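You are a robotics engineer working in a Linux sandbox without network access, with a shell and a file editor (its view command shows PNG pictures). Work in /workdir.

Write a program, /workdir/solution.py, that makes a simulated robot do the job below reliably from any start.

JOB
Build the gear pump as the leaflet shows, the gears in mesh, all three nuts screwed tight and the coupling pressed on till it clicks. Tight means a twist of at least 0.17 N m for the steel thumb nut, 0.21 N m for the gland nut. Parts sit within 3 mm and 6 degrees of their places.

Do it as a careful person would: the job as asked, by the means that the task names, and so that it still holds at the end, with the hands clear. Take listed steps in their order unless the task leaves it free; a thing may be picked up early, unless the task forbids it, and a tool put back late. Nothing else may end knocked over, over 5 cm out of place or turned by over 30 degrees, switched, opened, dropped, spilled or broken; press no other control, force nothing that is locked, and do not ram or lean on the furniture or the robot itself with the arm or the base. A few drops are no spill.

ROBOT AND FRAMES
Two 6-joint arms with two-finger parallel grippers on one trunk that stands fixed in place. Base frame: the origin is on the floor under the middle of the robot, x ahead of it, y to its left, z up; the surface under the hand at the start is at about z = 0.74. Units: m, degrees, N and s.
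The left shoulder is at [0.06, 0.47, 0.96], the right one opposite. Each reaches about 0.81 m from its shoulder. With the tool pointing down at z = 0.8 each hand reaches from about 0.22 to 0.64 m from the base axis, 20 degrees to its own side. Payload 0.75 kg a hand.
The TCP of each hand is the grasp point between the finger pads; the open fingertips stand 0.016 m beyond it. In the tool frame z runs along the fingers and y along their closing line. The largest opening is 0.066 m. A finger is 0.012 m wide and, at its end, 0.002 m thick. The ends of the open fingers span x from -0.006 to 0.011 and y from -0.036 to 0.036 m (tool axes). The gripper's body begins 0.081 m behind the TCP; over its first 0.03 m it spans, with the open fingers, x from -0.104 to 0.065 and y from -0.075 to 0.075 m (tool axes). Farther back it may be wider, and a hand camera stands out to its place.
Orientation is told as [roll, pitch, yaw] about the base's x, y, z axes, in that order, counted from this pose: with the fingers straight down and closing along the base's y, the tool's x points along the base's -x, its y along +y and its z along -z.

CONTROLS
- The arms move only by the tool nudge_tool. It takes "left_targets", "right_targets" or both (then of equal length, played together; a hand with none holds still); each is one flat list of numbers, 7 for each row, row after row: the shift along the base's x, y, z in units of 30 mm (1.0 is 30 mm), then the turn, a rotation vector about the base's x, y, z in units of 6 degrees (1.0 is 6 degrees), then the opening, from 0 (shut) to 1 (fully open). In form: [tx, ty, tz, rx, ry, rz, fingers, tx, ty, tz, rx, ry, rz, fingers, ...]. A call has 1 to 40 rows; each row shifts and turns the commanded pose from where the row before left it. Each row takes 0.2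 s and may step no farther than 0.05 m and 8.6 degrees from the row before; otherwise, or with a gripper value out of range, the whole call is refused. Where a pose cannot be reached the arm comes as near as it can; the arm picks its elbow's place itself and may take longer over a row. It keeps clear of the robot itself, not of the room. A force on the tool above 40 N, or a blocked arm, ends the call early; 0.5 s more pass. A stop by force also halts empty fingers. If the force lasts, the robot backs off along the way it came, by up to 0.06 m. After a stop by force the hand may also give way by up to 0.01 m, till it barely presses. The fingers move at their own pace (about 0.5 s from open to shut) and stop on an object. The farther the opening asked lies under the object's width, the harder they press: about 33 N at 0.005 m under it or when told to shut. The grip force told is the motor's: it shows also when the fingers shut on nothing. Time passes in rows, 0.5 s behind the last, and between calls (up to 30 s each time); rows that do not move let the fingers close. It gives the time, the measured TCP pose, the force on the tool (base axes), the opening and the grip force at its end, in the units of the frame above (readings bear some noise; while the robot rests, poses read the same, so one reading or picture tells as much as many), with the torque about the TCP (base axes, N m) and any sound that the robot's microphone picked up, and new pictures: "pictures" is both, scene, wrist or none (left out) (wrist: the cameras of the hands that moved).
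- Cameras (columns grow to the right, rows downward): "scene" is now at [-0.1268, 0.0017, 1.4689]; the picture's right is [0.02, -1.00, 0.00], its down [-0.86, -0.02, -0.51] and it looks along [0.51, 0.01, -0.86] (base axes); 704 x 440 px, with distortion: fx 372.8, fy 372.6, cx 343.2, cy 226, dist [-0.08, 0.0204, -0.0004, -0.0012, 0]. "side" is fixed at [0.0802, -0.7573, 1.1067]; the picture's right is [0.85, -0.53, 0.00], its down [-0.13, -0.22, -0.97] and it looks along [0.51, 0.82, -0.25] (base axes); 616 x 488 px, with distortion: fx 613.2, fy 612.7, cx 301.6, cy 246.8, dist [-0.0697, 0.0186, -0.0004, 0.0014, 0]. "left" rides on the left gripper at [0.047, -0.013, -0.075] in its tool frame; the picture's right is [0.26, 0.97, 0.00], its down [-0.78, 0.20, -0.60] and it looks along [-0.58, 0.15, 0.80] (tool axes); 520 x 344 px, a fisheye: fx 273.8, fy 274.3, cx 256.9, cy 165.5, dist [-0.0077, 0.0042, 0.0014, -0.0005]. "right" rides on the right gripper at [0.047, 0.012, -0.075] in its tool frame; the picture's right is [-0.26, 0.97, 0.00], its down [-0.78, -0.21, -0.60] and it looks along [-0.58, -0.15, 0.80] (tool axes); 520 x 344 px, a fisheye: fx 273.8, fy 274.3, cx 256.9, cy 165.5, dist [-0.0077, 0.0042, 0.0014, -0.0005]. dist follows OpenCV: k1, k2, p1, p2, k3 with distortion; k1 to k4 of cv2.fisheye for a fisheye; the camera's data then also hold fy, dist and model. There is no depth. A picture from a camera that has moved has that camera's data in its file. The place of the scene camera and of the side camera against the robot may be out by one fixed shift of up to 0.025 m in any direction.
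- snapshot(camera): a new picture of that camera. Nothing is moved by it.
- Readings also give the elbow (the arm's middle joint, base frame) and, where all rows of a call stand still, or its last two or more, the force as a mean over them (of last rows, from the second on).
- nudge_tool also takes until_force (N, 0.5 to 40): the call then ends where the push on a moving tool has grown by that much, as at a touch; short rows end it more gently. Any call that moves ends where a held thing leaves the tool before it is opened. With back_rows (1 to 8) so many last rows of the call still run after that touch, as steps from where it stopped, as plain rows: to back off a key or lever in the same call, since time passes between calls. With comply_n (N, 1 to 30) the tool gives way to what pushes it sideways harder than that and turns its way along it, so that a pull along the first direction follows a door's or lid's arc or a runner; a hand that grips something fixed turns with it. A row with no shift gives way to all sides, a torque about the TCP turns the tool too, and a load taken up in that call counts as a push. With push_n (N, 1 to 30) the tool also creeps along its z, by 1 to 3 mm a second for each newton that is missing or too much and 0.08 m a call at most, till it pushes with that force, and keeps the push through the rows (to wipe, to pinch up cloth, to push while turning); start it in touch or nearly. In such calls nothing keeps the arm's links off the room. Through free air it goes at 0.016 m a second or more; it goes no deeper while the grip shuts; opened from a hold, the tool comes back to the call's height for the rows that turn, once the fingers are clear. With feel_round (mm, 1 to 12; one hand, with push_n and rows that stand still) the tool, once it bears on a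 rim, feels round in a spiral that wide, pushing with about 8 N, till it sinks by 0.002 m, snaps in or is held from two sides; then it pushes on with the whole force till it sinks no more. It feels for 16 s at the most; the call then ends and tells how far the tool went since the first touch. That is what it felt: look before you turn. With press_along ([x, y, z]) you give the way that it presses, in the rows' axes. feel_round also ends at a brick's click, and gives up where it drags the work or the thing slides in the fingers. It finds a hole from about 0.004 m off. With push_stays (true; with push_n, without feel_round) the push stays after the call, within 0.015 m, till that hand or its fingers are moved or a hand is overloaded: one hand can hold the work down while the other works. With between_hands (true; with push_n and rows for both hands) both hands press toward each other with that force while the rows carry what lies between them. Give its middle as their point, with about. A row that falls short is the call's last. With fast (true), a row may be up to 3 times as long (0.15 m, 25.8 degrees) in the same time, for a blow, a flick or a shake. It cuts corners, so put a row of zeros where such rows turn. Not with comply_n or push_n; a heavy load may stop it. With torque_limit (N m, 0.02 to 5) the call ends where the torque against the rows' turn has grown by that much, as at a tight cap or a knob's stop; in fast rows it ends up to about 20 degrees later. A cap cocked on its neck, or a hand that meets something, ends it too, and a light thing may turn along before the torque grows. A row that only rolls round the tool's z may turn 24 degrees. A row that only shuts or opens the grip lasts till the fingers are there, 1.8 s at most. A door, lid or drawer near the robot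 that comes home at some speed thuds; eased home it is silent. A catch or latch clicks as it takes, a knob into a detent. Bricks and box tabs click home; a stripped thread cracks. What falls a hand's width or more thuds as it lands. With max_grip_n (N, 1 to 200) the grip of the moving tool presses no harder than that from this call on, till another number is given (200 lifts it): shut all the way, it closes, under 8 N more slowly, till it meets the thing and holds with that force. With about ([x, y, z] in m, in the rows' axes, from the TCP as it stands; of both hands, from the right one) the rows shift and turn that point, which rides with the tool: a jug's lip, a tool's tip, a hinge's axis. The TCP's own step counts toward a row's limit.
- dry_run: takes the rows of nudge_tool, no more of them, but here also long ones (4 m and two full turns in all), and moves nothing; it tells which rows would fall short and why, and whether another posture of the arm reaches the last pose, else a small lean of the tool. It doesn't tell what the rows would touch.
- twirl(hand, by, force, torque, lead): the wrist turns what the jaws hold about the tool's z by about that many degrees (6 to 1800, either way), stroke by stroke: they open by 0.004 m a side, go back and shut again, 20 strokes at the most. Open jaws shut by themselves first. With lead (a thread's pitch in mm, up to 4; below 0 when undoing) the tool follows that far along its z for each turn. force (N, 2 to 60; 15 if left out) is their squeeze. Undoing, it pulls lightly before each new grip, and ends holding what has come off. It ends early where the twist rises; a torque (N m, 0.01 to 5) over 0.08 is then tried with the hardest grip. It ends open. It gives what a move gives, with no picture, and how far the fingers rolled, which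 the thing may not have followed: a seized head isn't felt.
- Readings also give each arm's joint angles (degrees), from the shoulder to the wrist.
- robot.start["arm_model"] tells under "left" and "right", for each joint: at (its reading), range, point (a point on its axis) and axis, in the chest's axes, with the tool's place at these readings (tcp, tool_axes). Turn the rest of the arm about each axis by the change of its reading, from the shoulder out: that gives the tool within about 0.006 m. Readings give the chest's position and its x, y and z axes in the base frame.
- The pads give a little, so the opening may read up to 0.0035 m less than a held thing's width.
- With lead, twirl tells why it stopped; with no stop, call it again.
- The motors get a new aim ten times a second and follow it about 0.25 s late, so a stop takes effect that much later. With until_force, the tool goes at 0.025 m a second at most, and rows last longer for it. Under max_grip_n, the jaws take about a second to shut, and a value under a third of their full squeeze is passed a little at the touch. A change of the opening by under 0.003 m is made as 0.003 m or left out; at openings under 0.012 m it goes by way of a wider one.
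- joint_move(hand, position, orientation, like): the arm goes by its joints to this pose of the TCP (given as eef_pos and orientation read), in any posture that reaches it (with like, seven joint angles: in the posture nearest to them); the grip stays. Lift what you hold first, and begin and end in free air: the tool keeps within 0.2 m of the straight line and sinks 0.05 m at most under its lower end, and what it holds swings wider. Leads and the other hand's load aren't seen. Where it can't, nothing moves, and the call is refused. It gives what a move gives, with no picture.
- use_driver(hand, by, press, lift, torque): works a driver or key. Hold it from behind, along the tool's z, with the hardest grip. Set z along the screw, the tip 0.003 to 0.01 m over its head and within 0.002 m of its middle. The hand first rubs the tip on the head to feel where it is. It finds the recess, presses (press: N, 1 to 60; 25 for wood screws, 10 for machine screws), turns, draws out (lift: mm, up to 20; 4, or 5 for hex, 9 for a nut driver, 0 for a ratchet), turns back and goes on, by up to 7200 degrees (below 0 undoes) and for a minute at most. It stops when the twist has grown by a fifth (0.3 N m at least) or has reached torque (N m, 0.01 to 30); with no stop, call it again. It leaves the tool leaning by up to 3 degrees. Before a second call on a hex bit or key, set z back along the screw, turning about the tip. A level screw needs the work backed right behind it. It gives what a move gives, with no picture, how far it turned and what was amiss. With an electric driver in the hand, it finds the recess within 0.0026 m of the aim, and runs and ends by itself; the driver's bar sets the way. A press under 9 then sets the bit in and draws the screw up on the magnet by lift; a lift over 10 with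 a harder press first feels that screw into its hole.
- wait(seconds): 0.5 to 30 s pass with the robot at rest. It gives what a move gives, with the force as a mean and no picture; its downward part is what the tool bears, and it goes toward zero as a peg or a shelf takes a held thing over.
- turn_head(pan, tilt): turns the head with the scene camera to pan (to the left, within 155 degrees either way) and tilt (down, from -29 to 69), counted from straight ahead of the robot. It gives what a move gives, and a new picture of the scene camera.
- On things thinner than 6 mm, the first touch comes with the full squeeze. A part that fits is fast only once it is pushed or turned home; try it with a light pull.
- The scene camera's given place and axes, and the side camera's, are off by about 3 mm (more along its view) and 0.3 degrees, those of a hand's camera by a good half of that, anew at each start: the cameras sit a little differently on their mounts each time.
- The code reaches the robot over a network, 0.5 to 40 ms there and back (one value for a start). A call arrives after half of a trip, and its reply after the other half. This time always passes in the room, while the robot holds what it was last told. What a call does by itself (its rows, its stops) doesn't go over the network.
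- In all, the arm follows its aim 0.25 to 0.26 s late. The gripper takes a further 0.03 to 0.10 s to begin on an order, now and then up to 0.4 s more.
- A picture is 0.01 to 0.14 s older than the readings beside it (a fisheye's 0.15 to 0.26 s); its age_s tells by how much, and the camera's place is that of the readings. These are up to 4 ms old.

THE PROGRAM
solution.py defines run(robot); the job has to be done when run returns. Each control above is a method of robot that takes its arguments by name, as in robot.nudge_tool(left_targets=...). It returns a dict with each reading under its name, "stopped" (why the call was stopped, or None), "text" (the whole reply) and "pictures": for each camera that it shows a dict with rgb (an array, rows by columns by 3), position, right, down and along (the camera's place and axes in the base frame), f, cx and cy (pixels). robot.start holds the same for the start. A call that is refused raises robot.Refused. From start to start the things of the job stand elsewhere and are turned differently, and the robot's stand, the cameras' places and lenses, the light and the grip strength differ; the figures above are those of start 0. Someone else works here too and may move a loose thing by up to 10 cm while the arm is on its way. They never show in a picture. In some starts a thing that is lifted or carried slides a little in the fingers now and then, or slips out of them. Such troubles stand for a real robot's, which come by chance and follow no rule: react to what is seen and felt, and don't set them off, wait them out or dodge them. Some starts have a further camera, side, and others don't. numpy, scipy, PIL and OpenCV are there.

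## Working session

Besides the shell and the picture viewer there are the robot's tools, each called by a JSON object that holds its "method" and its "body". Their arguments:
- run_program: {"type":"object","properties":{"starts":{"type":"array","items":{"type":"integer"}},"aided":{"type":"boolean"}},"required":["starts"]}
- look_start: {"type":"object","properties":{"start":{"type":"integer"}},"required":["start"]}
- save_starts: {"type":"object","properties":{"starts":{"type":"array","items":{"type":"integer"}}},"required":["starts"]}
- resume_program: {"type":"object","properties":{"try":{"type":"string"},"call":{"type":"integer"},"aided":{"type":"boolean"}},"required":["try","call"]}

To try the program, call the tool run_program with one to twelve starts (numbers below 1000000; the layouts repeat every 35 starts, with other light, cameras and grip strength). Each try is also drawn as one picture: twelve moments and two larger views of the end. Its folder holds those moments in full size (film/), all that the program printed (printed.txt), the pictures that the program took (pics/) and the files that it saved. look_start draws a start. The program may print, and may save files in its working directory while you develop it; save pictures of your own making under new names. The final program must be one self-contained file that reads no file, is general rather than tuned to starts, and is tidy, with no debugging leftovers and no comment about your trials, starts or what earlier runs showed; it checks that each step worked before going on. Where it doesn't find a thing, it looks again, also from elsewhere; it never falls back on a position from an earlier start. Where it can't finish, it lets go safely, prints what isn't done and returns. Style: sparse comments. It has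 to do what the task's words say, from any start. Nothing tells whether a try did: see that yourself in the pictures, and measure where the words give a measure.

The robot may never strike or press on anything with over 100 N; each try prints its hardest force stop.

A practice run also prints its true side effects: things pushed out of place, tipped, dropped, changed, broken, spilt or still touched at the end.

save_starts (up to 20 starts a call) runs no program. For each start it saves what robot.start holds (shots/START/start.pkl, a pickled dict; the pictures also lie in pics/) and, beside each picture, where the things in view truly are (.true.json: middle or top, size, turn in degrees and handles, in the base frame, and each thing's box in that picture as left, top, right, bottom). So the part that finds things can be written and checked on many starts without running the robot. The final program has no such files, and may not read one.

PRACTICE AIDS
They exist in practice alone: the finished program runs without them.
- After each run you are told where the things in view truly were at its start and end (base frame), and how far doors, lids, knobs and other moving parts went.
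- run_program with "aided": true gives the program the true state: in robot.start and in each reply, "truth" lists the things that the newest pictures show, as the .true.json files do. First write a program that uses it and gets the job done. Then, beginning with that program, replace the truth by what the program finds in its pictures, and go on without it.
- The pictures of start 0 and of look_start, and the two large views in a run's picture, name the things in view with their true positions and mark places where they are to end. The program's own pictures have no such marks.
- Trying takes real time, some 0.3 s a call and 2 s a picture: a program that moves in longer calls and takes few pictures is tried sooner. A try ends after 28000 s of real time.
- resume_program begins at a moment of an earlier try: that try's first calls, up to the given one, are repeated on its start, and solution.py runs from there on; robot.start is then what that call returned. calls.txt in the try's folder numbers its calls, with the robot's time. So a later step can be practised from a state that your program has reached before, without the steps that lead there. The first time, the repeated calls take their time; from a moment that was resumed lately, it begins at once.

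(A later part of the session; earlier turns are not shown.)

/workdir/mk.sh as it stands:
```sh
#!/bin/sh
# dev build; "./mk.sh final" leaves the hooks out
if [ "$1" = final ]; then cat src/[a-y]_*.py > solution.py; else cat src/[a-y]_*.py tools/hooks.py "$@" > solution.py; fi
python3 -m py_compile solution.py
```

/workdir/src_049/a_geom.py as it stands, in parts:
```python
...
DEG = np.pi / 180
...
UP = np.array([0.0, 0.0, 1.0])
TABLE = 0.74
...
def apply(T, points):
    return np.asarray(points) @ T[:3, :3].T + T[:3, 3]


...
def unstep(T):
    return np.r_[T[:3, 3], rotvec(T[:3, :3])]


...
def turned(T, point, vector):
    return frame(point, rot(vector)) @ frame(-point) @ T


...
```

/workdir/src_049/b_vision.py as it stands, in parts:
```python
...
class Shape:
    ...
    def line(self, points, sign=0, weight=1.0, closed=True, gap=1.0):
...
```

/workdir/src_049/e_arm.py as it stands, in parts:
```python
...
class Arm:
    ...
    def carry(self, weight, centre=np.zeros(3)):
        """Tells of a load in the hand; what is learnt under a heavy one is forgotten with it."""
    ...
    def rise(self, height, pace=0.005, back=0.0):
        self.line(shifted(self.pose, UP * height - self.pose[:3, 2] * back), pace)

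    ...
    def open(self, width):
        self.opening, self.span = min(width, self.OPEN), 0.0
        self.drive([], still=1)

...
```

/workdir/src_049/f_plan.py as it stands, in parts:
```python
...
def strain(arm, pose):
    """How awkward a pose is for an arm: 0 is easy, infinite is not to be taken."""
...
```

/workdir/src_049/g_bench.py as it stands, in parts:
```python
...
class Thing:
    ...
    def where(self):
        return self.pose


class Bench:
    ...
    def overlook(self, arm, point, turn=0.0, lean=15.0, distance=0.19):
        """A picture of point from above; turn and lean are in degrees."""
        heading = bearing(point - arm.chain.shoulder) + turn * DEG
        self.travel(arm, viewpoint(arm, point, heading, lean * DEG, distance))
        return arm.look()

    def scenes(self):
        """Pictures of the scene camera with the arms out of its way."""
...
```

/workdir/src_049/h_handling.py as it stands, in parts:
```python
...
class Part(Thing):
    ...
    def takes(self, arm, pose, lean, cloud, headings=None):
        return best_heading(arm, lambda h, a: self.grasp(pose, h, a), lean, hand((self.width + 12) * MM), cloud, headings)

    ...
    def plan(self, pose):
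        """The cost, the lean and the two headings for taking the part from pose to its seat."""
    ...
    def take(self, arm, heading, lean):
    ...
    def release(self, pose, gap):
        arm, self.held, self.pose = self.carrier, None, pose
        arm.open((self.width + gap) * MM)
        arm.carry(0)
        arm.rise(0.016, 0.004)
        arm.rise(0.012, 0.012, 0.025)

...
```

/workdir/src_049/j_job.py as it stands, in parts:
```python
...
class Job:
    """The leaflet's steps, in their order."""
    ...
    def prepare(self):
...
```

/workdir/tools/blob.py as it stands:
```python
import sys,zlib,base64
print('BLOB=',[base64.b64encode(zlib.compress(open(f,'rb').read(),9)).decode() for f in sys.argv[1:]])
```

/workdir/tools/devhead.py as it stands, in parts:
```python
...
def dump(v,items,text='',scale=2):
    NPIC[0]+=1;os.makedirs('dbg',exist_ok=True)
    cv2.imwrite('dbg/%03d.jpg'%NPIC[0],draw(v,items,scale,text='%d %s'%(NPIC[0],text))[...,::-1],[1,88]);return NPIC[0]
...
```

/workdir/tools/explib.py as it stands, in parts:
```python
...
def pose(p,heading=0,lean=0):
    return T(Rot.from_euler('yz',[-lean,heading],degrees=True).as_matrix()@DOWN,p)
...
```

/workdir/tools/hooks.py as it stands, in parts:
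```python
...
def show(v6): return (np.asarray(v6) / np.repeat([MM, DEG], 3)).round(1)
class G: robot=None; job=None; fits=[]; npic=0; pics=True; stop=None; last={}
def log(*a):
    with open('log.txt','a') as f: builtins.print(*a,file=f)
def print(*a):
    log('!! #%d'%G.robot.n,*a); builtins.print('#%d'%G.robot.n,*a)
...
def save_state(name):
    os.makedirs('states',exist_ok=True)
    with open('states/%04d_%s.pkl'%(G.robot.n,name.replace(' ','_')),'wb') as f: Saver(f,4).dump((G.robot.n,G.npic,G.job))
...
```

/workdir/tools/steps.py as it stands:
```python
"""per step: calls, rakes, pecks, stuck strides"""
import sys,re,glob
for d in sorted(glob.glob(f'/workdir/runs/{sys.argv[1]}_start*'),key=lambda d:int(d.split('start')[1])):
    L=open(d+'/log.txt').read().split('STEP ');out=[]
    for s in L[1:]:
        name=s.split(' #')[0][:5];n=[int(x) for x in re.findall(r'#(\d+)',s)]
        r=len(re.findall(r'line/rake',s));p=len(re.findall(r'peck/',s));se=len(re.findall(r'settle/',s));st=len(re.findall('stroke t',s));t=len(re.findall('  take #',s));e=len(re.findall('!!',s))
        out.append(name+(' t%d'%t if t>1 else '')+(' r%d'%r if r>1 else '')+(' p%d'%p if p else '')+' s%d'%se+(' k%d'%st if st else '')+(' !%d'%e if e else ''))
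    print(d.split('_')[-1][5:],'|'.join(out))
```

View /workdir/pics/m.png

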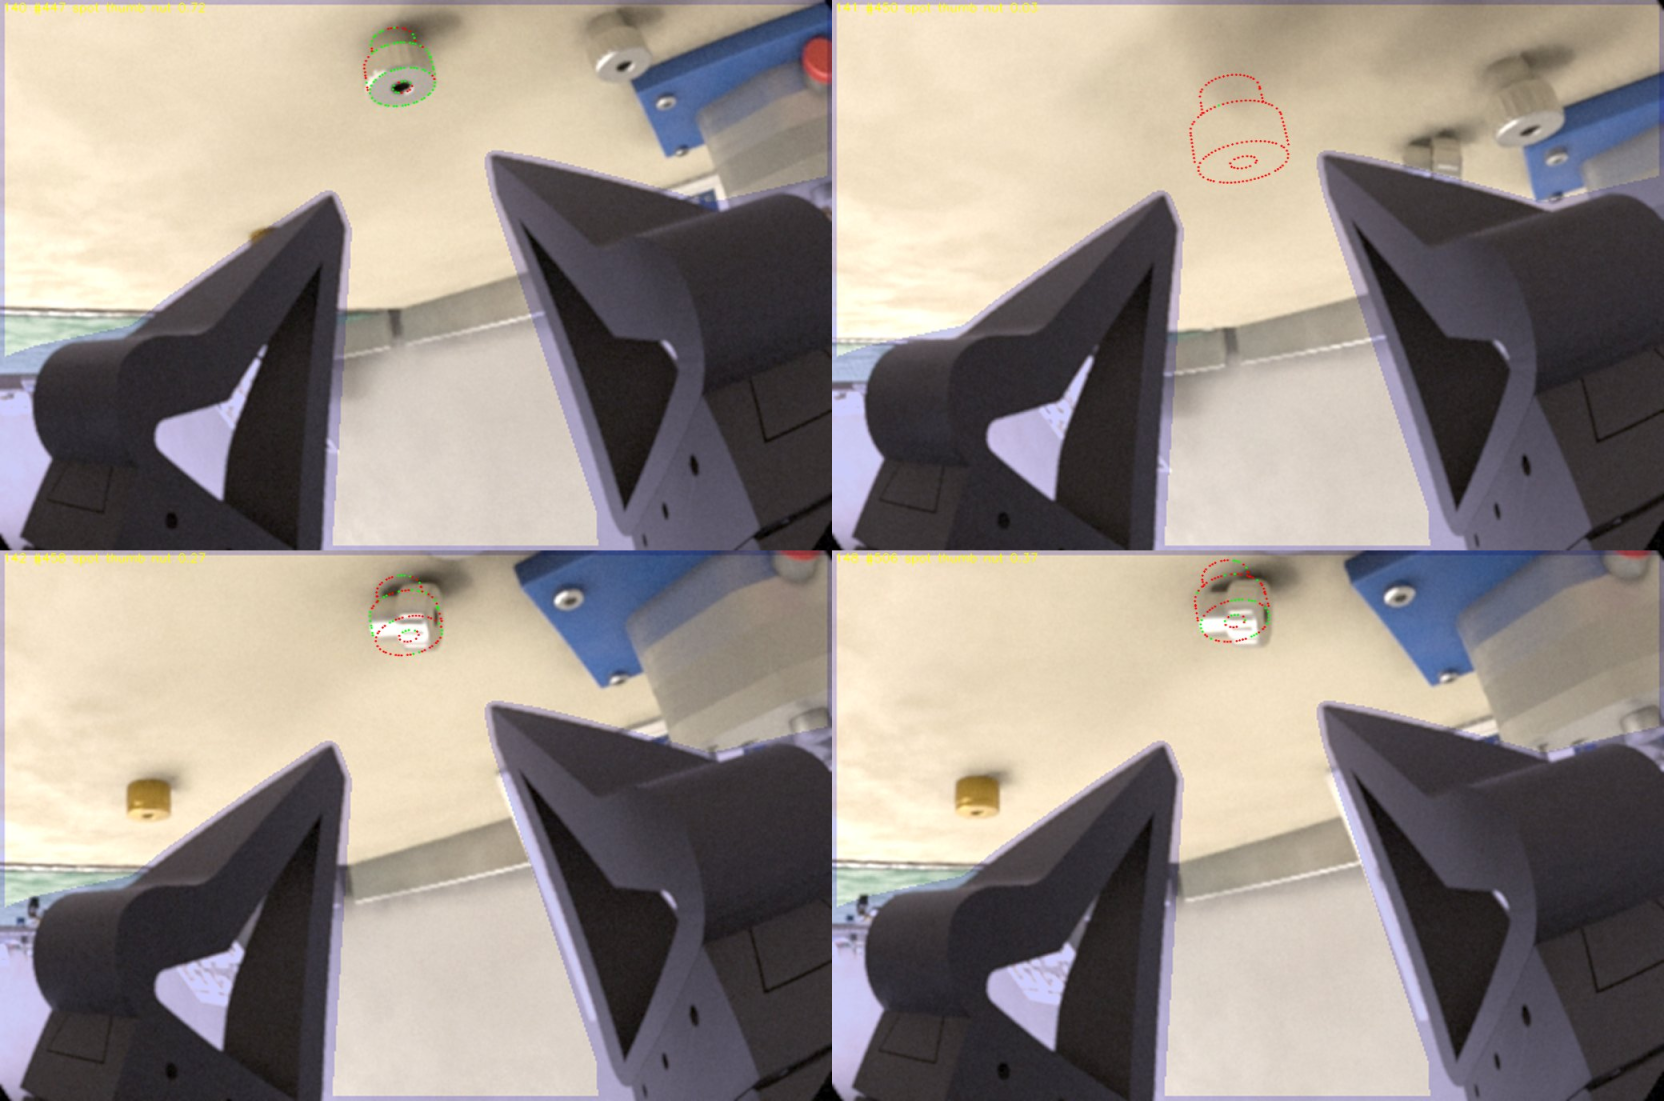

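```bash
cd /workdir && sed -n '/STEP gland/,/STEP coupling/p' runs/049_start63/log.txt | cut -c1-200 | grep -v stroke | head -32; echo; sed -n '/STEP gland/,/STEP coupling/p' runs/049_start69/log.txt | cut -c1-200 | grep -v stroke | head -30;  echo; sed -n '/STEP gear case/,/STEP drive/p' runs/049_start69/log.txt | cut -c1-200 | grep -v survey | head -36; python3 tools/steps.py 049 | cut -c1-200
```

```text
STEP gland nut #871 t1376
  relay #871 gland nut
    survey #875 gland nut [ 509.  -238.9   -0. ] 
    survey #875 coupling [400.5 306.5   0. ] 
  take #875 gland nut right heading 98 lean 35 put None [ 509.  -238.9   -0. ]
    fit #879 spot gland nut [-0.   1.6  0.6 -0.2  0.1 -0. ] 0.76 94 pic 193 ok 
    fit #882 spot gland nut [ 0.1 -0.4  0.5  0.1  0.  -0. ] 0.73 119 pic 194 ok 
    fit #884 spot gland nut [ 0.1  0.1  0.3  0.1 -0.  -0. ] 0.72 120 pic 195 ok 
  shut #886 [0.8 0.5 0.8] w 29.0 33.0
   # 887 nudge_tool | stopped in row 6 (right hand): the held thing left the tool; the commanded pose is now the measured one
!! #888 gland nut: the right hand holds nothing
  release #888 gland nut
    survey #895 gland nut [ 508.5 -239.5    0. ] 
    survey #895 coupling [400.5 306.5   0. ] 
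  relay #895 gland nut
    survey #896 gland nut [ 508.5 -239.5    0. ] 
    survey #896 coupling [400.5 306.5   0. ] 
  take #896 gland nut right heading 98 lean 35 put None [ 508.5 -239.5    0. ]
    fit #900 spot gland nut [-0.9  1.8 -0.1 -0.3  0.   0. ] 0.75 92 pic 196 ok 
    fit #903 spot gland nut [ 0.3 -0.3  0.5  0.1 -0.  -0. ] 0.70 116 pic 197 ok 
    fit #905 spot gland nut [ 0.  -0.1  0.3  0.1  0.  -0. ] 0.73 123 pic 198 ok 
  shut #906 [-0.8  0.2 -1.2] w 28.7 33.0
    fit #909 held gland nut [ 0.2  0.2 -0.1  0.3 -0.2 -0. ] 0.77 99 pic 199 near 0.77 far 0.77 lean 34.9 
  put_down #909 gland nut
    fit #914 held gland nut [ 0.2  0.1 -0.1 -0.  -0.1 -0. ] 0.81 103 pic 200 near 0.81 far 0.82 lean 35.0 
  release #916 gland nut
  take #919 gland nut left heading -133 lean 40 put -60 [316.   15.2  34.9]
    fit #926 spot gland nut [-0.2 -0.1  0.5 -0.   0.3 -0. ] 0.93 105 pic 201 ok 
    fit #929 spot gland nut [-1.1 -0.7 -1.1 -0.   0.   0. ] 0.71 117 pic 202 ok 
    fit #931 spot gland nut [-0.3 -0.3 -0.1 -0.   0.   0. ] 0.72 119 pic 203 ok 
  shut #933 [ 0.5  0.9 -0.5] w 28.7 33.1
    fit #936 held gland nut [-0.5 -0.2  0.1 -0.2  0.6 -0. ] 0.79 100 pic 204 near 0.79 far 0.79 lean 39.2 

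STEP gland nut #888 t1362
  relay #888 gland nut
    survey #892 gland nut [ 500.9 -260.3   -0. ] 
    survey #892 coupling [529.5 408.5   0. ] 
  take #892 gland nut right heading 97 lean 35 put None [ 500.9 -260.3   -0. ]
    fit #896 spot gland nut [ 1.  -0.3  0.1 -0.4 -0.  -0. ] 0.77 100 pic 190 ok 
    fit #899 spot gland nut [ 0.1 -0.4  0.1  0.  -0.  -0. ] 0.73 123 pic 191 ok 
    fit #901 spot gland nut [ 0.1  0.1  0.2  0.1  0.  -0. ] 0.70 120 pic 192 ok 
  shut #902 [-0.9  0.3 -0.5] w 29.4 30.0
!! #903 gland nut: the right hand holds nothing
  release #903 gland nut
    survey #910 gland nut [ 501. -259.    0.] 
    survey #910 coupling [529.5 408.5   0. ] 
  relay #910 gland nut
    survey #911 gland nut [ 501. -259.    0.] 
    survey #911 coupling [529.5 408.5   0. ] 
  take #911 gland nut right heading 97 lean 35 put None [ 501. -259.    0.]
    fit #915 spot gland nut [-0.1 -1.4 -0.2 -0.4 -0.1 -0. ] 0.79 95 pic 193 ok 
    fit #918 spot gland nut [-0.1  0.1  0.3  0.1 -0.  -0. ] 0.71 119 pic 194 ok 
    fit #920 spot gland nut [ 0.  -0.2  0.2  0.1  0.   0. ] 0.72 124 pic 195 ok 
  shut #922 [0.6 0.2 0.1] w 29.1 30.5
    fit #925 held gland nut [ 0.2  0.1 -0.3  0.2 -0.1  0. ] 0.79 107 pic 196 near 0.79 far 0.80 lean 35.1 
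  put_down #925 gland nut
    fit #930 held gland nut [ 0.2  0.1 -0.   0.  -0.2 -0. ] 0.77 103 pic 197 near 0.77 far 0.77 lean 35.0 
  release #932 gland nut
  take #935 gland nut left heading -136 lean 40 put -47 [302.5 -12.5  37. ]
    fit #942 spot gland nut [-0.6 -0.3 -1.2 -0.1  0.1  0. ] 0.89 108 pic 198 ok 
    fit #945 spot gland nut [-1.  -0.  -0.3 -0.  -0.  -0. ] 0.72 113 pic 199 ok 
    fit #947 spot gland nut [-0.2  0.1  0.  -0.  -0.1 -0. ] 0.71 113 pic 200 ok 
  shut #948 [ 0.7 -0.   0.1] w 29.1 29.8

STEP gear case #175 t253
    fit #182 spot gear case [-1.8 -0.8 -0.3 -0.1  0.3 -1. ] 0.80 243 pic 59 ok 
    fit #182 spot thumb nut [0. 0. 0. 0. 0. 0.] 0.00 0 pic 60 NO 
    fit #182 spot thumb nut [-5.6  1.6 -0.3 -0.1  0.  -0. ] 0.69 34 pic 61 ok 
    fit #182 spot gland nut [-2.1 -1.2 -0.3  0.   0.  -0. ] 0.77 54 pic 62 ok 
  take #182 gear case right heading 87 lean 32 put None [ 510.3 -145.5   -2.6]
    fit #186 spot gear case [ 0.   0.1  0.5  0.1 -0.2  0.2] 0.88 235 pic 63 ok 
    fit #189 spot gear case [-0.2  0.   0.2  0.1  0.  -0.1] 0.89 307 pic 64 ok 
    fit #191 spot gear case [ 0.   0.1 -0.1  0.  -0.  -0. ] 0.84 315 pic 65 ok 
  shut #192 [ 0.  -0.3  0.2] w 55.2 30.3
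    fit #193 spot gear case [ 0.1  0.1 -0.   0.  -0.   0.1] 0.84 301 pic 66 ok 
    fit #196 held gear case [ 0.  -0.  -0.1  0.1  0.1  0. ] 0.70 250 pic 67 near 0.70 far 0.70 lean 31.7 
  put_down #196 gear case
    fit #200 held gear case [-0.  -0.   0.  -0.1 -0.   0. ] 0.75 266 pic 68 near 0.75 far 0.76 lean 31.9 
  release #202 gear case
    fit #211 spot gear case [ 1.4 -0.1  0.1  0.  -0.1  0. ] 0.89 270 pic 69 ok 
    fit #211 spot thumb nut [0. 0. 0. 0. 0. 0.] 0.00 0 pic 70 NO 
  take #211 gear case left heading -110 lean 47 put None [421.5  74.6 -19.9]
    fit #215 spot gear case [-1.4  0.5  0.2  0.2 -0.1  0.1] 0.94 257 pic 71 ok 
    fit #218 spot gear case [-0.1 -0.3 -0.2 -0.1  0.   0.1] 0.91 329 pic 72 ok 
    fit #220 spot gear case [-0.2 -0.5 -0.2 -0.  -0.   0. ] 0.86 292 pic 73 ok 
  shut #221 [0.1 0.8 0.4] w 55.4 29.8
    fit #222 spot gear case [ 0.2 -0.3 -0.1 -0.  -0.1 -0.1] 0.88 272 pic 74 ok 
   # 224 nudge_tool | stopped in row 1 (left hand): the held thing left the tool; the commanded pose is now the measured one
!! #225 gear case: the left hand holds nothing
  release #225 gear case
    fit #235 spot gear case [-0.9  0.1 -0.2  0.1 -0.3  0. ] 0.89 272 pic 75 ok 
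    fit #235 spot thumb nut [ 0.5 -0.6  0.4  0.   0.   0. ] 0.75 29 pic 76 ok 
  take #235 gear case left heading -111 lean 47 put None [423.1  75.8 -20.6]
    fit #239 spot gear case [-1.3  0.2  0.4  0.1  0.2  0.2] 0.94 237 pic 77 ok 
    fit #242 spot gear case [-0.2 -0.1 -0.   0.   0.  -0. ] 0.90 329 pic 78 ok 
    fit #244 spot gear case [ 0.1 -0.3 -0.5 -0.  -0.1  0. ] 0.87 299 pic 79 ok 
  shut #245 [ 0.2  0.1 -0. ] w 55.4 30.2
    fit #246 spot gear case [ 0.4 -0.1 -0.1 -0.  -0.1 -0.2] 0.90 278 pic 80 ok 
    fit #249 held gear case [-0.1 -0.   0.1 -0.   0.2 -0. ] 0.83 256 pic 81 near 0.83 far 0.83 lean 47.0 
      #252 line/hover     [-7.2  1.  27.2] [-3.  -2.3  0. ] F [-2.  2. -2.]
35 bush s0|bush s0|dowel s4|dowel r2 s2|gear  t2 s6|drive s3|idler s2|cover t3 p4 s21|thumb s1 k57|thumb s1 k44|seal s7|gland t2 s4 k33|coupl s4 !1
36 bush s0|bush s0|dowel r4 s1|dowel s2|gear  t2 s8|drive s3|idler s4|cover t3 p2 s15|thumb s2 k64|thumb s3 k42|seal s12|gland t2 s5 k34|coupl s5 !1
37 bush s0|bush s0|dowel s1|dowel s3|gear  t2 s8|drive s3|idler s3|cover t3 p4 s10|thumb s2 k41|thumb s1 k31|seal s8|gland t2 s7 k33|coupl s1 !1
38 bush s0|bush s0|dowel s6|dowel r2 s3|gear  t2 p3 s6|drive s4|idler s3|cover t3 p2 s10|thumb s2 k64|thumb s2 k37|seal s7|gland t2 s4 k33|coupl s5 !1
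39 bush s0|bush s0|dowel s5|dowel s2|gear  t2 s7|drive s2|idler s3|cover t3 p2 s11|thumb s2 k54|thumb s1 k48|seal s7|gland s5 k34|coupl s2 !1
63 bush s0|bush s0|dowel r2 s2|dowel s2|gear  t3 p4 s10 !1|drive s2|idler s2|cover t3 p2 s10|thumb s2 k58|thumb s1 k43|seal s7|gland t3 s4 k33 !1|coupl s1 !1
64 bush s0|bush s0|dowel r2 s9|dowel s2|gear  t2 p2 s9|drive s2|idler s2|cover t3 p5 s8|thumb s1 k52|thumb s2 k51|seal s7|gland t2 s4 k37|coupl s1 !1
65 bush s0|bush s0|dowel r4 s6|dowel s5|gear  t2 s8|drive s4|idler s3|cover t3 p6 s7|thumb s2 k41|thumb s1 k40|seal s7|gland s5 k33|coupl s2 !1
66 bush s0|bush s0|dowel s3|dowel r4 s2|gear  t2 s7|drive s2|idler s3|cover t3 p2 s14|thumb s1 k46|thumb s1 k46|seal s9|gland s4 k33|coupl s3 !1
67 bush t2 s0 !1|bush s0|dowel r2 s6|dowel s2|gear  t2 s6|drive s3|idler s3|cover t3 p2 s10|thumb s2 k61|thumb s1 k45|seal s8|gland s4 k34|coupl s4 !1
68 bush s0|bush r2 s0|dowel s2|dowel s2|gear  t2 p4 s7|drive s1|idler s1|cover t3 p4 s10|thumb t8 s0 !10
69 bush s0|bush s0|dowel s3|dowel s2|gear  t3 p4 s8 !1|drive s2|idler s3|cover t3 p2 s9|thumb s2 k65|thumb s2 k49|seal s7|gland t3 s5 k33 !1|coupl s4 !1
```

```bash
cd /workdir && grep -h "^!!" runs/04[3-9]*/log.txt | sed 's/!! #[0-9]* //' | sort | uniq -c | sort -rn | head -30; cat tools/state.py; cat tools/dev.py; ls runs/049_start68/states
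```

```text
     38 the pump is built
     17 cover: the cover isn't where it was
      9 thumb nut: the thumb nut isn't where it was
      9 not done: gear case, drive gear, idler gear, cover, thumb nut, thumb nut, seal, gland nut, coupling
      9 dowel pin: the left arm can't reach a pose
      9 bush: the bush doesn't go on
      8 cover: there's no way to draw the cover nearer
      8 cover: the cover sticks
      8 cover: the cover hangs askew
      8 bush: the bush isn't where it was
      7 thumb nut: the thumb nut doesn't go on
      7 stopped: dev stop
      6 not done: bush, bush, dowel pin, dowel pin, gear case, drive gear, idler gear, cover, thumb nut, thumb nut, seal, gland nut, coupling
      6 gear case: the gear case isn't seen
      5 gear case: stopped in row 4 (right hand): the force on the tool passed its limit at 40 N (the readings are from after the stop); the commanded pose is now the measured one
      5 bush: stopped in row 4 (left hand): the force on the tool passed its limit at 40 N (the readings are from after the stop); the commanded pose is now the measured one
      4 stopped: the cover couldn't be put on
      4 not done: cover, thumb nut, thumb nut, seal, gland nut, coupling
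      2 stopped: the thumb nut couldn't be put on
      2 stopped: the gear case couldn't be put on
      2 stopped: the bush couldn't be put on
      2 not done: thumb nut, thumb nut, seal, gland nut, coupling
      2 gland nut: the right hand holds nothing
      2 gear case: the right hand holds nothing
      2 gear case: the left hand holds nothing
      2 gear case: the gear case isn't where it was
      2 gear case: stopped in row 3 (right hand): the force on the tool passed its limit at 40 N (the readings are from after the stop); the commanded pose is now the measured one
      2 bush: there's no room for the bush
      1 thumb nut: the left hand holds nothing
      1 stopped: the right arm can't reach a pose
"""load a saved job state against the current src"""
import sys,pickle,glob,io
sys.path.insert(0,'/workdir/tools')
import dev
class Dummy:
    Refused=KeyError;n=0;start={};last={}
def load(path):
    g={'__name__':'sol'}
    code=''.join(open(f).read() for f in sorted(glob.glob('/workdir/src/[a-y]_*.py')))
    open('/tmp/_st.py','w').write(code);exec(compile(code,'/tmp/_st.py','exec'),g)
    class L(pickle.Unpickler):
        def persistent_load(s,k): return Dummy if k=='robot' else {} if k=='reply' else g[k[1:]]
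    return g,L(open(glob.glob(path)[0],'rb')).load()[2]
import sys,pickle,glob,json,os
sys.path.insert(0,'/workdir/tools')
def load_src(pattern='[a-y]_*.py'):
    g={}
    code=''.join(open(f).read() for f in sorted(glob.glob('/workdir/src/'+pattern)))
    open('/tmp/_src.py','w').write(code)
    exec(compile(code,'/tmp/_src.py','exec'),g);return g
globals().update({k:v for k,v in load_src().items() if not k.startswith('__')})
from PIL import Image
np.set_printoptions(precision=2,suppress=True,linewidth=200)
def bright(v): return (255*(v.rgb/max(120,np.percentile(v.rgb,98))).clip(0,1)**.7).astype(np.uint8)
def draw(v,items,scale=2,crop=None,mask=True,text=''):
    im=bright(v)
    if mask: im[v.free==0]=(im[v.free==0]*[.8,.8,1]).astype(np.uint8)
    x0,y0,x1,y1=crop or (0,0,im.shape[1],im.shape[0])
    im=cv2.resize(im[y0:y1,x0:x1],None,fx=scale,fy=scale,interpolation=cv2.INTER_CUBIC)
    for it in items:
        pose,things=it[:2];screens=it[2] if len(it)>2 else ()
        T=inv(v.pose)@pose;o=Outline(v,T,things,[(s,inv(pose)@p) for s,p in screens])
        if not len(o):continue
        off,q=o.match(v,1.5)
        for u,a,b in zip(o.uv,off,q):
            c=(0,255,0) if abs(a)<.8 and b>.4 else (255,0,0)
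            p=((u-[x0,y0])+.5)*scale-.5
            cv2.circle(im,(int(p[0]*16),int(p[1]*16)),int(8*max(1,scale*.5)),c,-1,cv2.LINE_AA,4)
    cv2.putText(im,text,(3,14),0,.5,(255,255,0),1,cv2.LINE_AA)
    return im
def sheet(ims,cols,out='/workdir/pics/m.png'):
    h=max(i.shape[0] for i in ims);w=max(i.shape[1] for i in ims);rows=(len(ims)+cols-1)//cols
    M=np.zeros((rows*h,cols*w,3),np.uint8)
    for k,i in enumerate(ims):M[k//cols*h:k//cols*h+i.shape[0],k%cols*w:k%cols*w+i.shape[1]]=i
    Image.fromarray(M).save(out)
def show(v6): return np.asarray(v6)/np.repeat([MM,DEG],3)
def views(run):
    ims={}
    for f in glob.glob(f'/workdir/runs/{run}/pics/*.png'):
        rgb=np.array(Image.open(f).convert('RGB'));ims[int(rgb.sum(dtype=float))]=f
    out=[];fh=open(f'/workdir/runs/{run}/views.pkl','rb')
    while True:
        try:m=pickle.load(fh)
        except EOFError:break
        f=ims.get(m['sum'])
        if f is None:continue
        def make(f=f,m=m):
            p=json.load(open(f[:-4]+'.json'));p['rgb']=np.array(Image.open(f).convert('RGB'));v=View(p);v.pose=m['pose']
            if 'lens' in m:
                for hull in finger_hulls(m['width']):v.cover(apply(inv(m['lens']),hull))
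            return v
        m['view']=make;m['file']=f;out.append(m)
    return out
def stream(f):
    out=[];fh=open(f,'rb')
    while True:
        try:out.append(pickle.load(fh))
        except EOFError:return out
0043_bush.pkl
0074_bush.pkl
0120_dowel_pin.pkl
0154_dowel_pin.pkl
0188_gear_case.pkl
0267_drive_gear.pkl
0302_idler_gear.pkl
0339_cover.pkl
0440_thumb_nut.pkl
```

```bash
cd /workdir && cat blob.py | cut -c1-200 | head; ls tools; cat > /tmp/drop.py <<'E'
def build(s):
    s.prepare()
    b=s.bench; rng=np.random.default_rng(int(abs(b.jig.pose[0,3])*1e7)%1000)
    order=[p for p in s.todo if isinstance(p,Racked)]+[p for p in s.todo if p.loose and not isinstance(p,Plate)]
    was={}
    for p in order:
        try:
            racked=isinstance(p,Racked); was[p]=p.pose
            if racked: cost,lean,take,_=p.plan(p.pose); arm=p.arm
            else:
                cloud=b.cloud(p); cost,take,arm,lean=min(((*p.takes(a,p.pose,l*DEG,cloud),a,l*DEG) for a in (b.left,b.right) for l in (45,38,30)),key=lambda o:o[0]-3*o[3])
            if cost==np.inf: continue
            p.lean=lean; p.take(arm,take,lean); arm.carry(p.weight,apply(p.held,UP*.008))
            arm.rise(0.02); h=0
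            if racked:
                h=rng.choice([0,0,.008,.03])
                if h: arm.rise(h,.015)
            else:
                for t in (60,50,40):
                    goal=turned(arm.pose,apply(p.where(),UP*.01),arm.pose[:3,1]*t*DEG); h=t
                    if strain(arm,goal)<np.inf: break
                else: h=-1
                if h>0:
                    arm.line(goal); arm.rise(TABLE+.02-apply(p.where(),UP*.01)[2])
            log('DROP',p.name,h,show(unstep(p.where())))
            p.release(None,8)
        except Trouble as t:
            print(p.name,t)
            if p.held is not None: p.release(None,8)
    data=[]
    def keep(kind,v,t=None): data.append(dict(kind=kind,rgb=v.rgb.astype(np.uint8),sum=int(v.rgb.sum(dtype=float)),pose=v.pose,arm=getattr(v,'arm',None),truth=G.robot.last['truth'],t=t))
    for v in b.scenes(): keep('scene',v)
    off=b.jig.pose[:3,3]-[.575,.03,.74]
    for t in data[0]['truth']:
        log('LIES',t['name'],t['centre'],t['tilt'],t['yaw'],t['foot_top_z'])
        if t['name'] in('gear case','pump cover') or not any(k in t['name'] for k in('pin','gear','bush','nut','seal','coupling')): continue
        c=np.array(t['centre'])+off; arm=min(b.left,b.right,key=lambda a:np.linalg.norm(a.chain.shoulder-c))
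        try: keep('hand',b.overlook(arm,c,0,15,.15),t)
        except Trouble as e: print(t['name'],e)
    for v in b.scenes(): keep('scene',v); break
    pickle.dump(data,open('data.pkl','wb')); save_state('dropped')
Job.build=build
Job.leave=lambda s:None
E
./mk.sh /tmp/drop.py
```

```text
BLOB=['eJztfHk81ev6tjlJKqkUiggps0zp+Uol81QZKjNZhoyLDGWeCbFIKhmKVGSqNHi+oigJSZNKUYSUoZJEXvE8zvvud7d37/mc3znvH2f9sW1rfde9rvu6r/u677Ueq2CmVFZtuunbIZpoPL0rTfcFQzyzjb2rLYV2iBbP7Olm40al6XnFM1l77vei/byIycV+H
ba.py
blob.py
cal.py
cam.py
crop.py
dev.py
devhead.py
dj.py
dl.py
err.pkl
err0.py
err1.py
explib.py
fing.py
fr0.py
fr1.py
fr2.py
fr3.py
fr4.py
fr5.py
fr6.py
fused.py
hooks.py
jig.pkl
jig0.py
jig1.py
jig2.py
kin.py
lev.py
lg.sh
mock.py
mock2.py
mont.py
mount.py
movecheck.py
moves.py
parts0.py
parts1.py
partviews.pkl
pl0.py
pl1.py
pl2.py
plancheck.py
plot.py
rays.py
state.py
steps.py
stiff.py
sub.py
tq.py
tw.py
tw2.py
```

{"method": "run_program", "body": {"starts": [0,3,7,12,21,30], "aided": true}}

```text
start 0: the program ran to its end; ended at 411 s after 277 calls; force stops 0; side effects: none; picture: runs/050_start0/film.png
truly, at the start (base frame, m): dowel pin middle [0.585, 0.25, 0.76], turned -90.0 degrees; dowel pin middle [0.585, 0.202, 0.76], turned -90.0 degrees; carbon bush middle [0.416, 0.087, 0.747], turned -119.0 degrees; carbon bush middle [0.363, 0.126, 0.747], turned -54.0 degrees; gear case middle [0.494, -0.177, 0.748], turned -93.0 degrees; drive gear middle [0.585, 0.364, 0.785], turned -79.0 degrees; idler gear middle [0.585, 0.304, 0.766], turned -79.0 degrees; pump cover middle [0.658, -0.192, 0.752], turned -77.0 degrees; shaft seal middle [0.473, 0.183, 0.747], turned -88.0 degrees; steel thumb nut middle [0.388, -0.088, 0.75], turned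 -84.0 degrees; steel thumb nut middle [0.313, -0.071, 0.75], turned -68.0 degrees; gland nut middle [0.362, -0.218, 0.75], turned -69.0 degrees; shaft coupling middle [0.389, 0.285, 0.752], turned -64.0 degrees
truly, at the end (base frame, m): dowel pin middle [0.585, 0.25, 0.76], turned -83.0 degrees; dowel pin middle [0.585, 0.202, 0.76], turned -101.0 degrees; carbon bush middle [0.414, 0.085, 0.748], turned 151.0 degrees; carbon bush middle [0.364, 0.122, 0.748], turned -27.0 degrees; gear case middle [0.494, -0.177, 0.748], turned -93.0 degrees; drive gear middle [0.585, 0.427, 0.752], turned 174.0 degrees; idler gear middle [0.585, 0.304, 0.766], turned -79.0 degrees; pump cover middle [0.658, -0.192, 0.752], turned -77.0 degrees; shaft seal middle [0.474, 0.181, 0.747], turned -17.0 degrees; steel thumb nut middle [0.389, -0.095, 0.75], turned -113.0 degrees; steel thumb nut middle [0.315, -0.074, 0.75], turned -68.0 degrees; gland nut middle [0.369, -0.23, 0.754], turned -115.0 degrees; shaft coupling middle [0.384, 0.278, 0.752], turned -10.0 degrees
#277 not done: bush, bush, dowel pin, dowel pin, gear case, drive gear, idler gear, cover, thumb nut, thumb nut, seal, gland nut, coupling

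start 3: the program ran to its end; ended at 419 s after 274 calls; force stops 0; side effects: none; picture: runs/050_start3/film.png
truly, at the start (base frame, m): dowel pin middle [0.585, 0.25, 0.76], turned -90.0 degrees; dowel pin middle [0.585, 0.202, 0.76], turned -90.0 degrees; carbon bush middle [0.485, 0.192, 0.747], turned -87.0 degrees; carbon bush middle [0.388, 0.162, 0.747], turned -67.0 degrees; gear case middle [0.531, -0.183, 0.748], turned -92.0 degrees; drive gear middle [0.585, 0.364, 0.785], turned -79.0 degrees; idler gear middle [0.585, 0.304, 0.766], turned -79.0 degrees; pump cover middle [0.664, -0.125, 0.752], turned -94.0 degrees; shaft seal middle [0.513, 0.331, 0.747], turned -117.0 degrees; steel thumb nut middle [0.373, -0.042, 0.75], turned -81.0 degrees; steel thumb nut middle [0.378, -0.132, 0.75], turned -64.0 degrees; gland nut middle [0.34, -0.197, 0.75], turned -99.0 degrees; shaft coupling middle [0.359, 0.23, 0.752], turned -81.0 degrees
truly, at the end (base frame, m): dowel pin middle [0.585, 0.25, 0.76], turned -79.0 degrees; dowel pin middle [0.585, 0.202, 0.76], turned -101.0 degrees; carbon bush middle [0.438, 0.207, 0.747], turned -101.0 degrees; carbon bush middle [0.388, 0.162, 0.748], turned -62.0 degrees; gear case middle [0.531, -0.183, 0.748], turned -92.0 degrees; drive gear middle [0.585, 0.364, 0.785], turned -79.0 degrees; idler gear middle [0.582, 0.306, 0.771], turned -89.0 degrees; pump cover middle [0.664, -0.125, 0.752], turned -94.0 degrees; shaft seal middle [0.519, 0.331, 0.747], turned -39.0 degrees; steel thumb nut middle [0.379, -0.033, 0.75], turned -15.0 degrees; steel thumb nut middle [0.363, -0.11, 0.75], turned 152.0 degrees; gland nut middle [0.34, -0.186, 0.755], turned -141.0 degrees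; shaft coupling middle [0.363, 0.217, 0.752], turned -18.0 degrees
#105 idler gear the left hand holds nothing
#115 bush the bush isn't where it was
#274 not done: bush, bush, dowel pin, dowel pin, gear case, drive gear, idler gear, cover, thumb nut, thumb nut, seal, gland nut, coupling

start 7: the program ran to its end; ended at 407 s after 266 calls; force stops 0; side effects: none; picture: runs/050_start7/film.png
truly, at the start (base frame, m): dowel pin middle [0.585, 0.25, 0.76], turned -90.0 degrees; dowel pin middle [0.585, 0.202, 0.76], turned -90.0 degrees; carbon bush middle [0.462, 0.163, 0.747], turned -64.0 degrees; carbon bush middle [0.511, 0.267, 0.747], turned -98.0 degrees; gear case middle [0.515, -0.181, 0.748], turned -99.0 degrees; drive gear middle [0.585, 0.364, 0.785], turned -79.0 degrees; idler gear middle [0.585, 0.304, 0.766], turned -79.0 degrees; pump cover middle [0.657, -0.132, 0.752], turned -82.0 degrees; shaft seal middle [0.393, 0.185, 0.747], turned -98.0 degrees; steel thumb nut middle [0.427, -0.032, 0.75], turned -126.0 degrees; steel thumb nut middle [0.358, -0.17, 0.75], turned -77.0 degrees; gland nut middle [0.363, -0.261, 0.75], turned -80.0 degrees; shaft coupling middle [0.376, 0.345, 0.752], turned -80.0 degrees
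truly, at the end (base frame, m): dowel pin middle [0.585, 0.25, 0.76], turned -101.0 degrees; dowel pin middle [0.585, 0.202, 0.76], turned -81.0 degrees; carbon bush middle [0.458, 0.161, 0.748], turned -24.0 degrees; carbon bush middle [0.511, 0.263, 0.748], turned -7.0 degrees; gear case middle [0.515, -0.181, 0.748], turned -99.0 degrees; drive gear middle [0.585, 0.364, 0.785], turned -79.0 degrees; idler gear middle [0.585, 0.304, 0.766], turned -79.0 degrees; pump cover middle [0.657, -0.132, 0.752], turned -82.0 degrees; shaft seal middle [0.391, 0.183, 0.747], turned -23.0 degrees; steel thumb nut middle [0.432, -0.039, 0.75], turned -112.0 degrees; steel thumb nut middle [0.429, -0.128, 0.75], turned -45.0 degrees; gland nut middle [0.362, -0.252, 0.755], turned -158.0 degrees; shaft coupling middle [0.369, 0.336, 0.752], turned 1.0 degrees
#160 thumb nut the thumb nut isn't where it was
#266 not done: bush, bush, dowel pin, dowel pin, gear case, drive gear, idler gear, cover, thumb nut, thumb nut, seal, gland nut, coupling

start 12: the program ran to its end; ended at 424 s after 281 calls; force stops 0; side effects: none; picture: runs/050_start12/film.png
truly, at the start (base frame, m): dowel pin middle [0.585, 0.25, 0.76], turned -90.0 degrees; dowel pin middle [0.585, 0.202, 0.76], turned -90.0 degrees; carbon bush middle [0.484, 0.131, 0.747], turned -82.0 degrees; carbon bush middle [0.437, 0.222, 0.747], turned -114.0 degrees; gear case middle [0.503, -0.199, 0.748], turned -96.0 degrees; drive gear middle [0.585, 0.364, 0.785], turned -79.0 degrees; idler gear middle [0.585, 0.304, 0.766], turned -79.0 degrees; pump cover middle [0.643, -0.144, 0.752], turned -106.0 degrees; shaft seal middle [0.401, 0.255, 0.747], turned -112.0 degrees; steel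 thumb nut middle [0.479, -0.05, 0.75], turned -98.0 degrees; steel thumb nut middle [0.419, -0.065, 0.75], turned -97.0 degrees; gland nut middle [0.294, -0.182, 0.75], turned -102.0 degrees; shaft coupling middle [0.385, 0.328, 0.752], turned -121.0 degrees
truly, at the end (base frame, m): dowel pin middle [0.593, 0.249, 0.774], turned -89.0 degrees; dowel pin middle [0.585, 0.202, 0.76], turned -101.0 degrees; carbon bush middle [0.484, 0.134, 0.748], turned -52.0 degrees; carbon bush middle [0.439, 0.223, 0.748], turned -47.0 degrees; gear case middle [0.503, -0.199, 0.748], turned -96.0 degrees; drive gear middle [0.57, 0.321, 0.763], turned 128.0 degrees; idler gear middle [0.585, 0.304, 0.766], turned -78.0 degrees; pump cover middle [0.643, -0.144, 0.752], turned -106.0 degrees; shaft seal middle [0.402, 0.258, 0.747], turned -49.0 degrees; steel thumb nut middle [0.488, -0.055, 0.75], turned -118.0 degrees; steel thumb nut middle [0.443, -0.081, 0.75], turned -151.0 degrees; gland nut middle [0.3, -0.192, 0.75], turned -105.0 degrees; shaft coupling middle [0.393, 0.334, 0.752], turned -43.0 degrees
#281 not done: bush, bush, dowel pin, dowel pin, gear case, drive gear, idler gear, cover, thumb nut, thumb nut, seal, gland nut, coupling

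start 21: the program ran to its end; ended at 410 s after 278 calls; force stops 0; side effects: none; picture: runs/050_start21/film.png
truly, at the start (base frame, m): dowel pin middle [0.585, 0.25, 0.76], turned -90.0 degrees; dowel pin middle [0.585, 0.202, 0.76], turned -90.0 degrees; carbon bush middle [0.514, 0.07, 0.747], turned -98.0 degrees; carbon bush middle [0.481, 0.253, 0.747], turned -59.0 degrees; gear case middle [0.503, -0.169, 0.748], turned -81.0 degrees; drive gear middle [0.585, 0.364, 0.785], turned -79.0 degrees; idler gear middle [0.585, 0.304, 0.766], turned -79.0 degrees; pump cover middle [0.627, -0.14, 0.752], turned -126.0 degrees; shaft seal middle [0.457, 0.188, 0.747], turned -84.0 degrees; steel thumb nut middle [0.394, -0.072, 0.75], turned -57.0 degrees; steel thumb nut middle [0.299, -0.057, 0.75], turned -67.0 degrees; gland nut middle [0.389, -0.262, 0.75], turned -92.0 degrees; shaft coupling middle [0.406, 0.277, 0.752], turned -60.0 degrees
truly, at the end (base frame, m): dowel pin middle [0.585, 0.251, 0.76], turned -101.0 degrees; dowel pin middle [0.585, 0.202, 0.76], turned -77.0 degrees; carbon bush middle [0.514, 0.071, 0.747], turned -98.0 degrees; carbon bush middle [0.484, 0.252, 0.748], turned -45.0 degrees; gear case middle [0.503, -0.169, 0.748], turned -81.0 degrees; drive gear middle [0.591, 0.365, 0.797], turned -82.0 degrees; idler gear middle [0.498, 0.357, 0.754], turned 164.0 degrees; pump cover middle [0.627, -0.14, 0.752], turned -126.0 degrees; shaft seal middle [0.463, 0.188, 0.747], turned -56.0 degrees; steel thumb nut middle [0.382, -0.043, 0.75], turned 109.0 degrees; steel thumb nut middle [0.293, -0.059, 0.75], turned -51.0 degrees; gland nut middle [0.398, -0.27, 0.755], turned -136.0 degrees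; shaft coupling middle [0.413, 0.282, 0.752], turned -48.0 degrees
#278 not done: bush, bush, dowel pin, dowel pin, gear case, drive gear, idler gear, cover, thumb nut, thumb nut, seal, gland nut, coupling

start 30: the program ran to its end; ended at 383 s after 256 calls; force stops 0; side effects: none; picture: runs/050_start30/film.png
truly, at the start (base frame, m): dowel pin middle [0.585, 0.25, 0.76], turned -90.0 degrees; dowel pin middle [0.585, 0.202, 0.76], turned -90.0 degrees; carbon bush middle [0.446, 0.198, 0.747], turned -67.0 degrees; carbon bush middle [0.448, 0.232, 0.747], turned -87.0 degrees; gear case middle [0.511, -0.156, 0.748], turned -86.0 degrees; drive gear middle [0.585, 0.364, 0.785], turned -79.0 degrees; idler gear middle [0.585, 0.304, 0.766], turned -79.0 degrees; pump cover middle [0.639, -0.129, 0.752], turned -129.0 degrees; shaft seal middle [0.519, 0.294, 0.747], turned -85.0 degrees; steel thumb nut middle [0.377, -0.057, 0.75], turned -118.0 degrees; steel thumb nut middle [0.512, -0.26, 0.75], turned -89.0 degrees; gland nut middle [0.336, -0.16, 0.75], turned -128.0 degrees; shaft coupling middle [0.358, 0.246, 0.752], turned -121.0 degrees
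truly, at the end (base frame, m): dowel pin middle [0.585, 0.25, 0.76], turned -101.0 degrees; dowel pin middle [0.585, 0.202, 0.76], turned -85.0 degrees; carbon bush middle [0.444, 0.196, 0.748], turned -19.0 degrees; carbon bush middle [0.449, 0.231, 0.748], turned -15.0 degrees; gear case middle [0.511, -0.156, 0.748], turned -86.0 degrees; drive gear middle [0.585, 0.364, 0.785], turned -79.0 degrees; idler gear middle [0.587, 0.301, 0.771], turned -105.0 degrees; pump cover middle [0.639, -0.129, 0.752], turned -129.0 degrees; shaft seal middle [0.522, 0.296, 0.747], turned -87.0 degrees; steel thumb nut middle [0.359, -0.035, 0.75], turned -152.0 degrees; steel thumb nut middle [0.518, -0.264, 0.751], turned -135.0 degrees; gland nut middle [0.336, -0.16, 0.75], turned -128.0 degrees; shaft coupling middle [0.355, 0.238, 0.752], turned 164.0 degrees
#190 seal the left hand holds nothing
#191 gland nut the left hand holds nothing
#256 not done: bush, bush, dowel pin, dowel pin, gear case, drive gear, idler gear, cover, thumb nut, thumb nut, seal, gland nut, coupling
```

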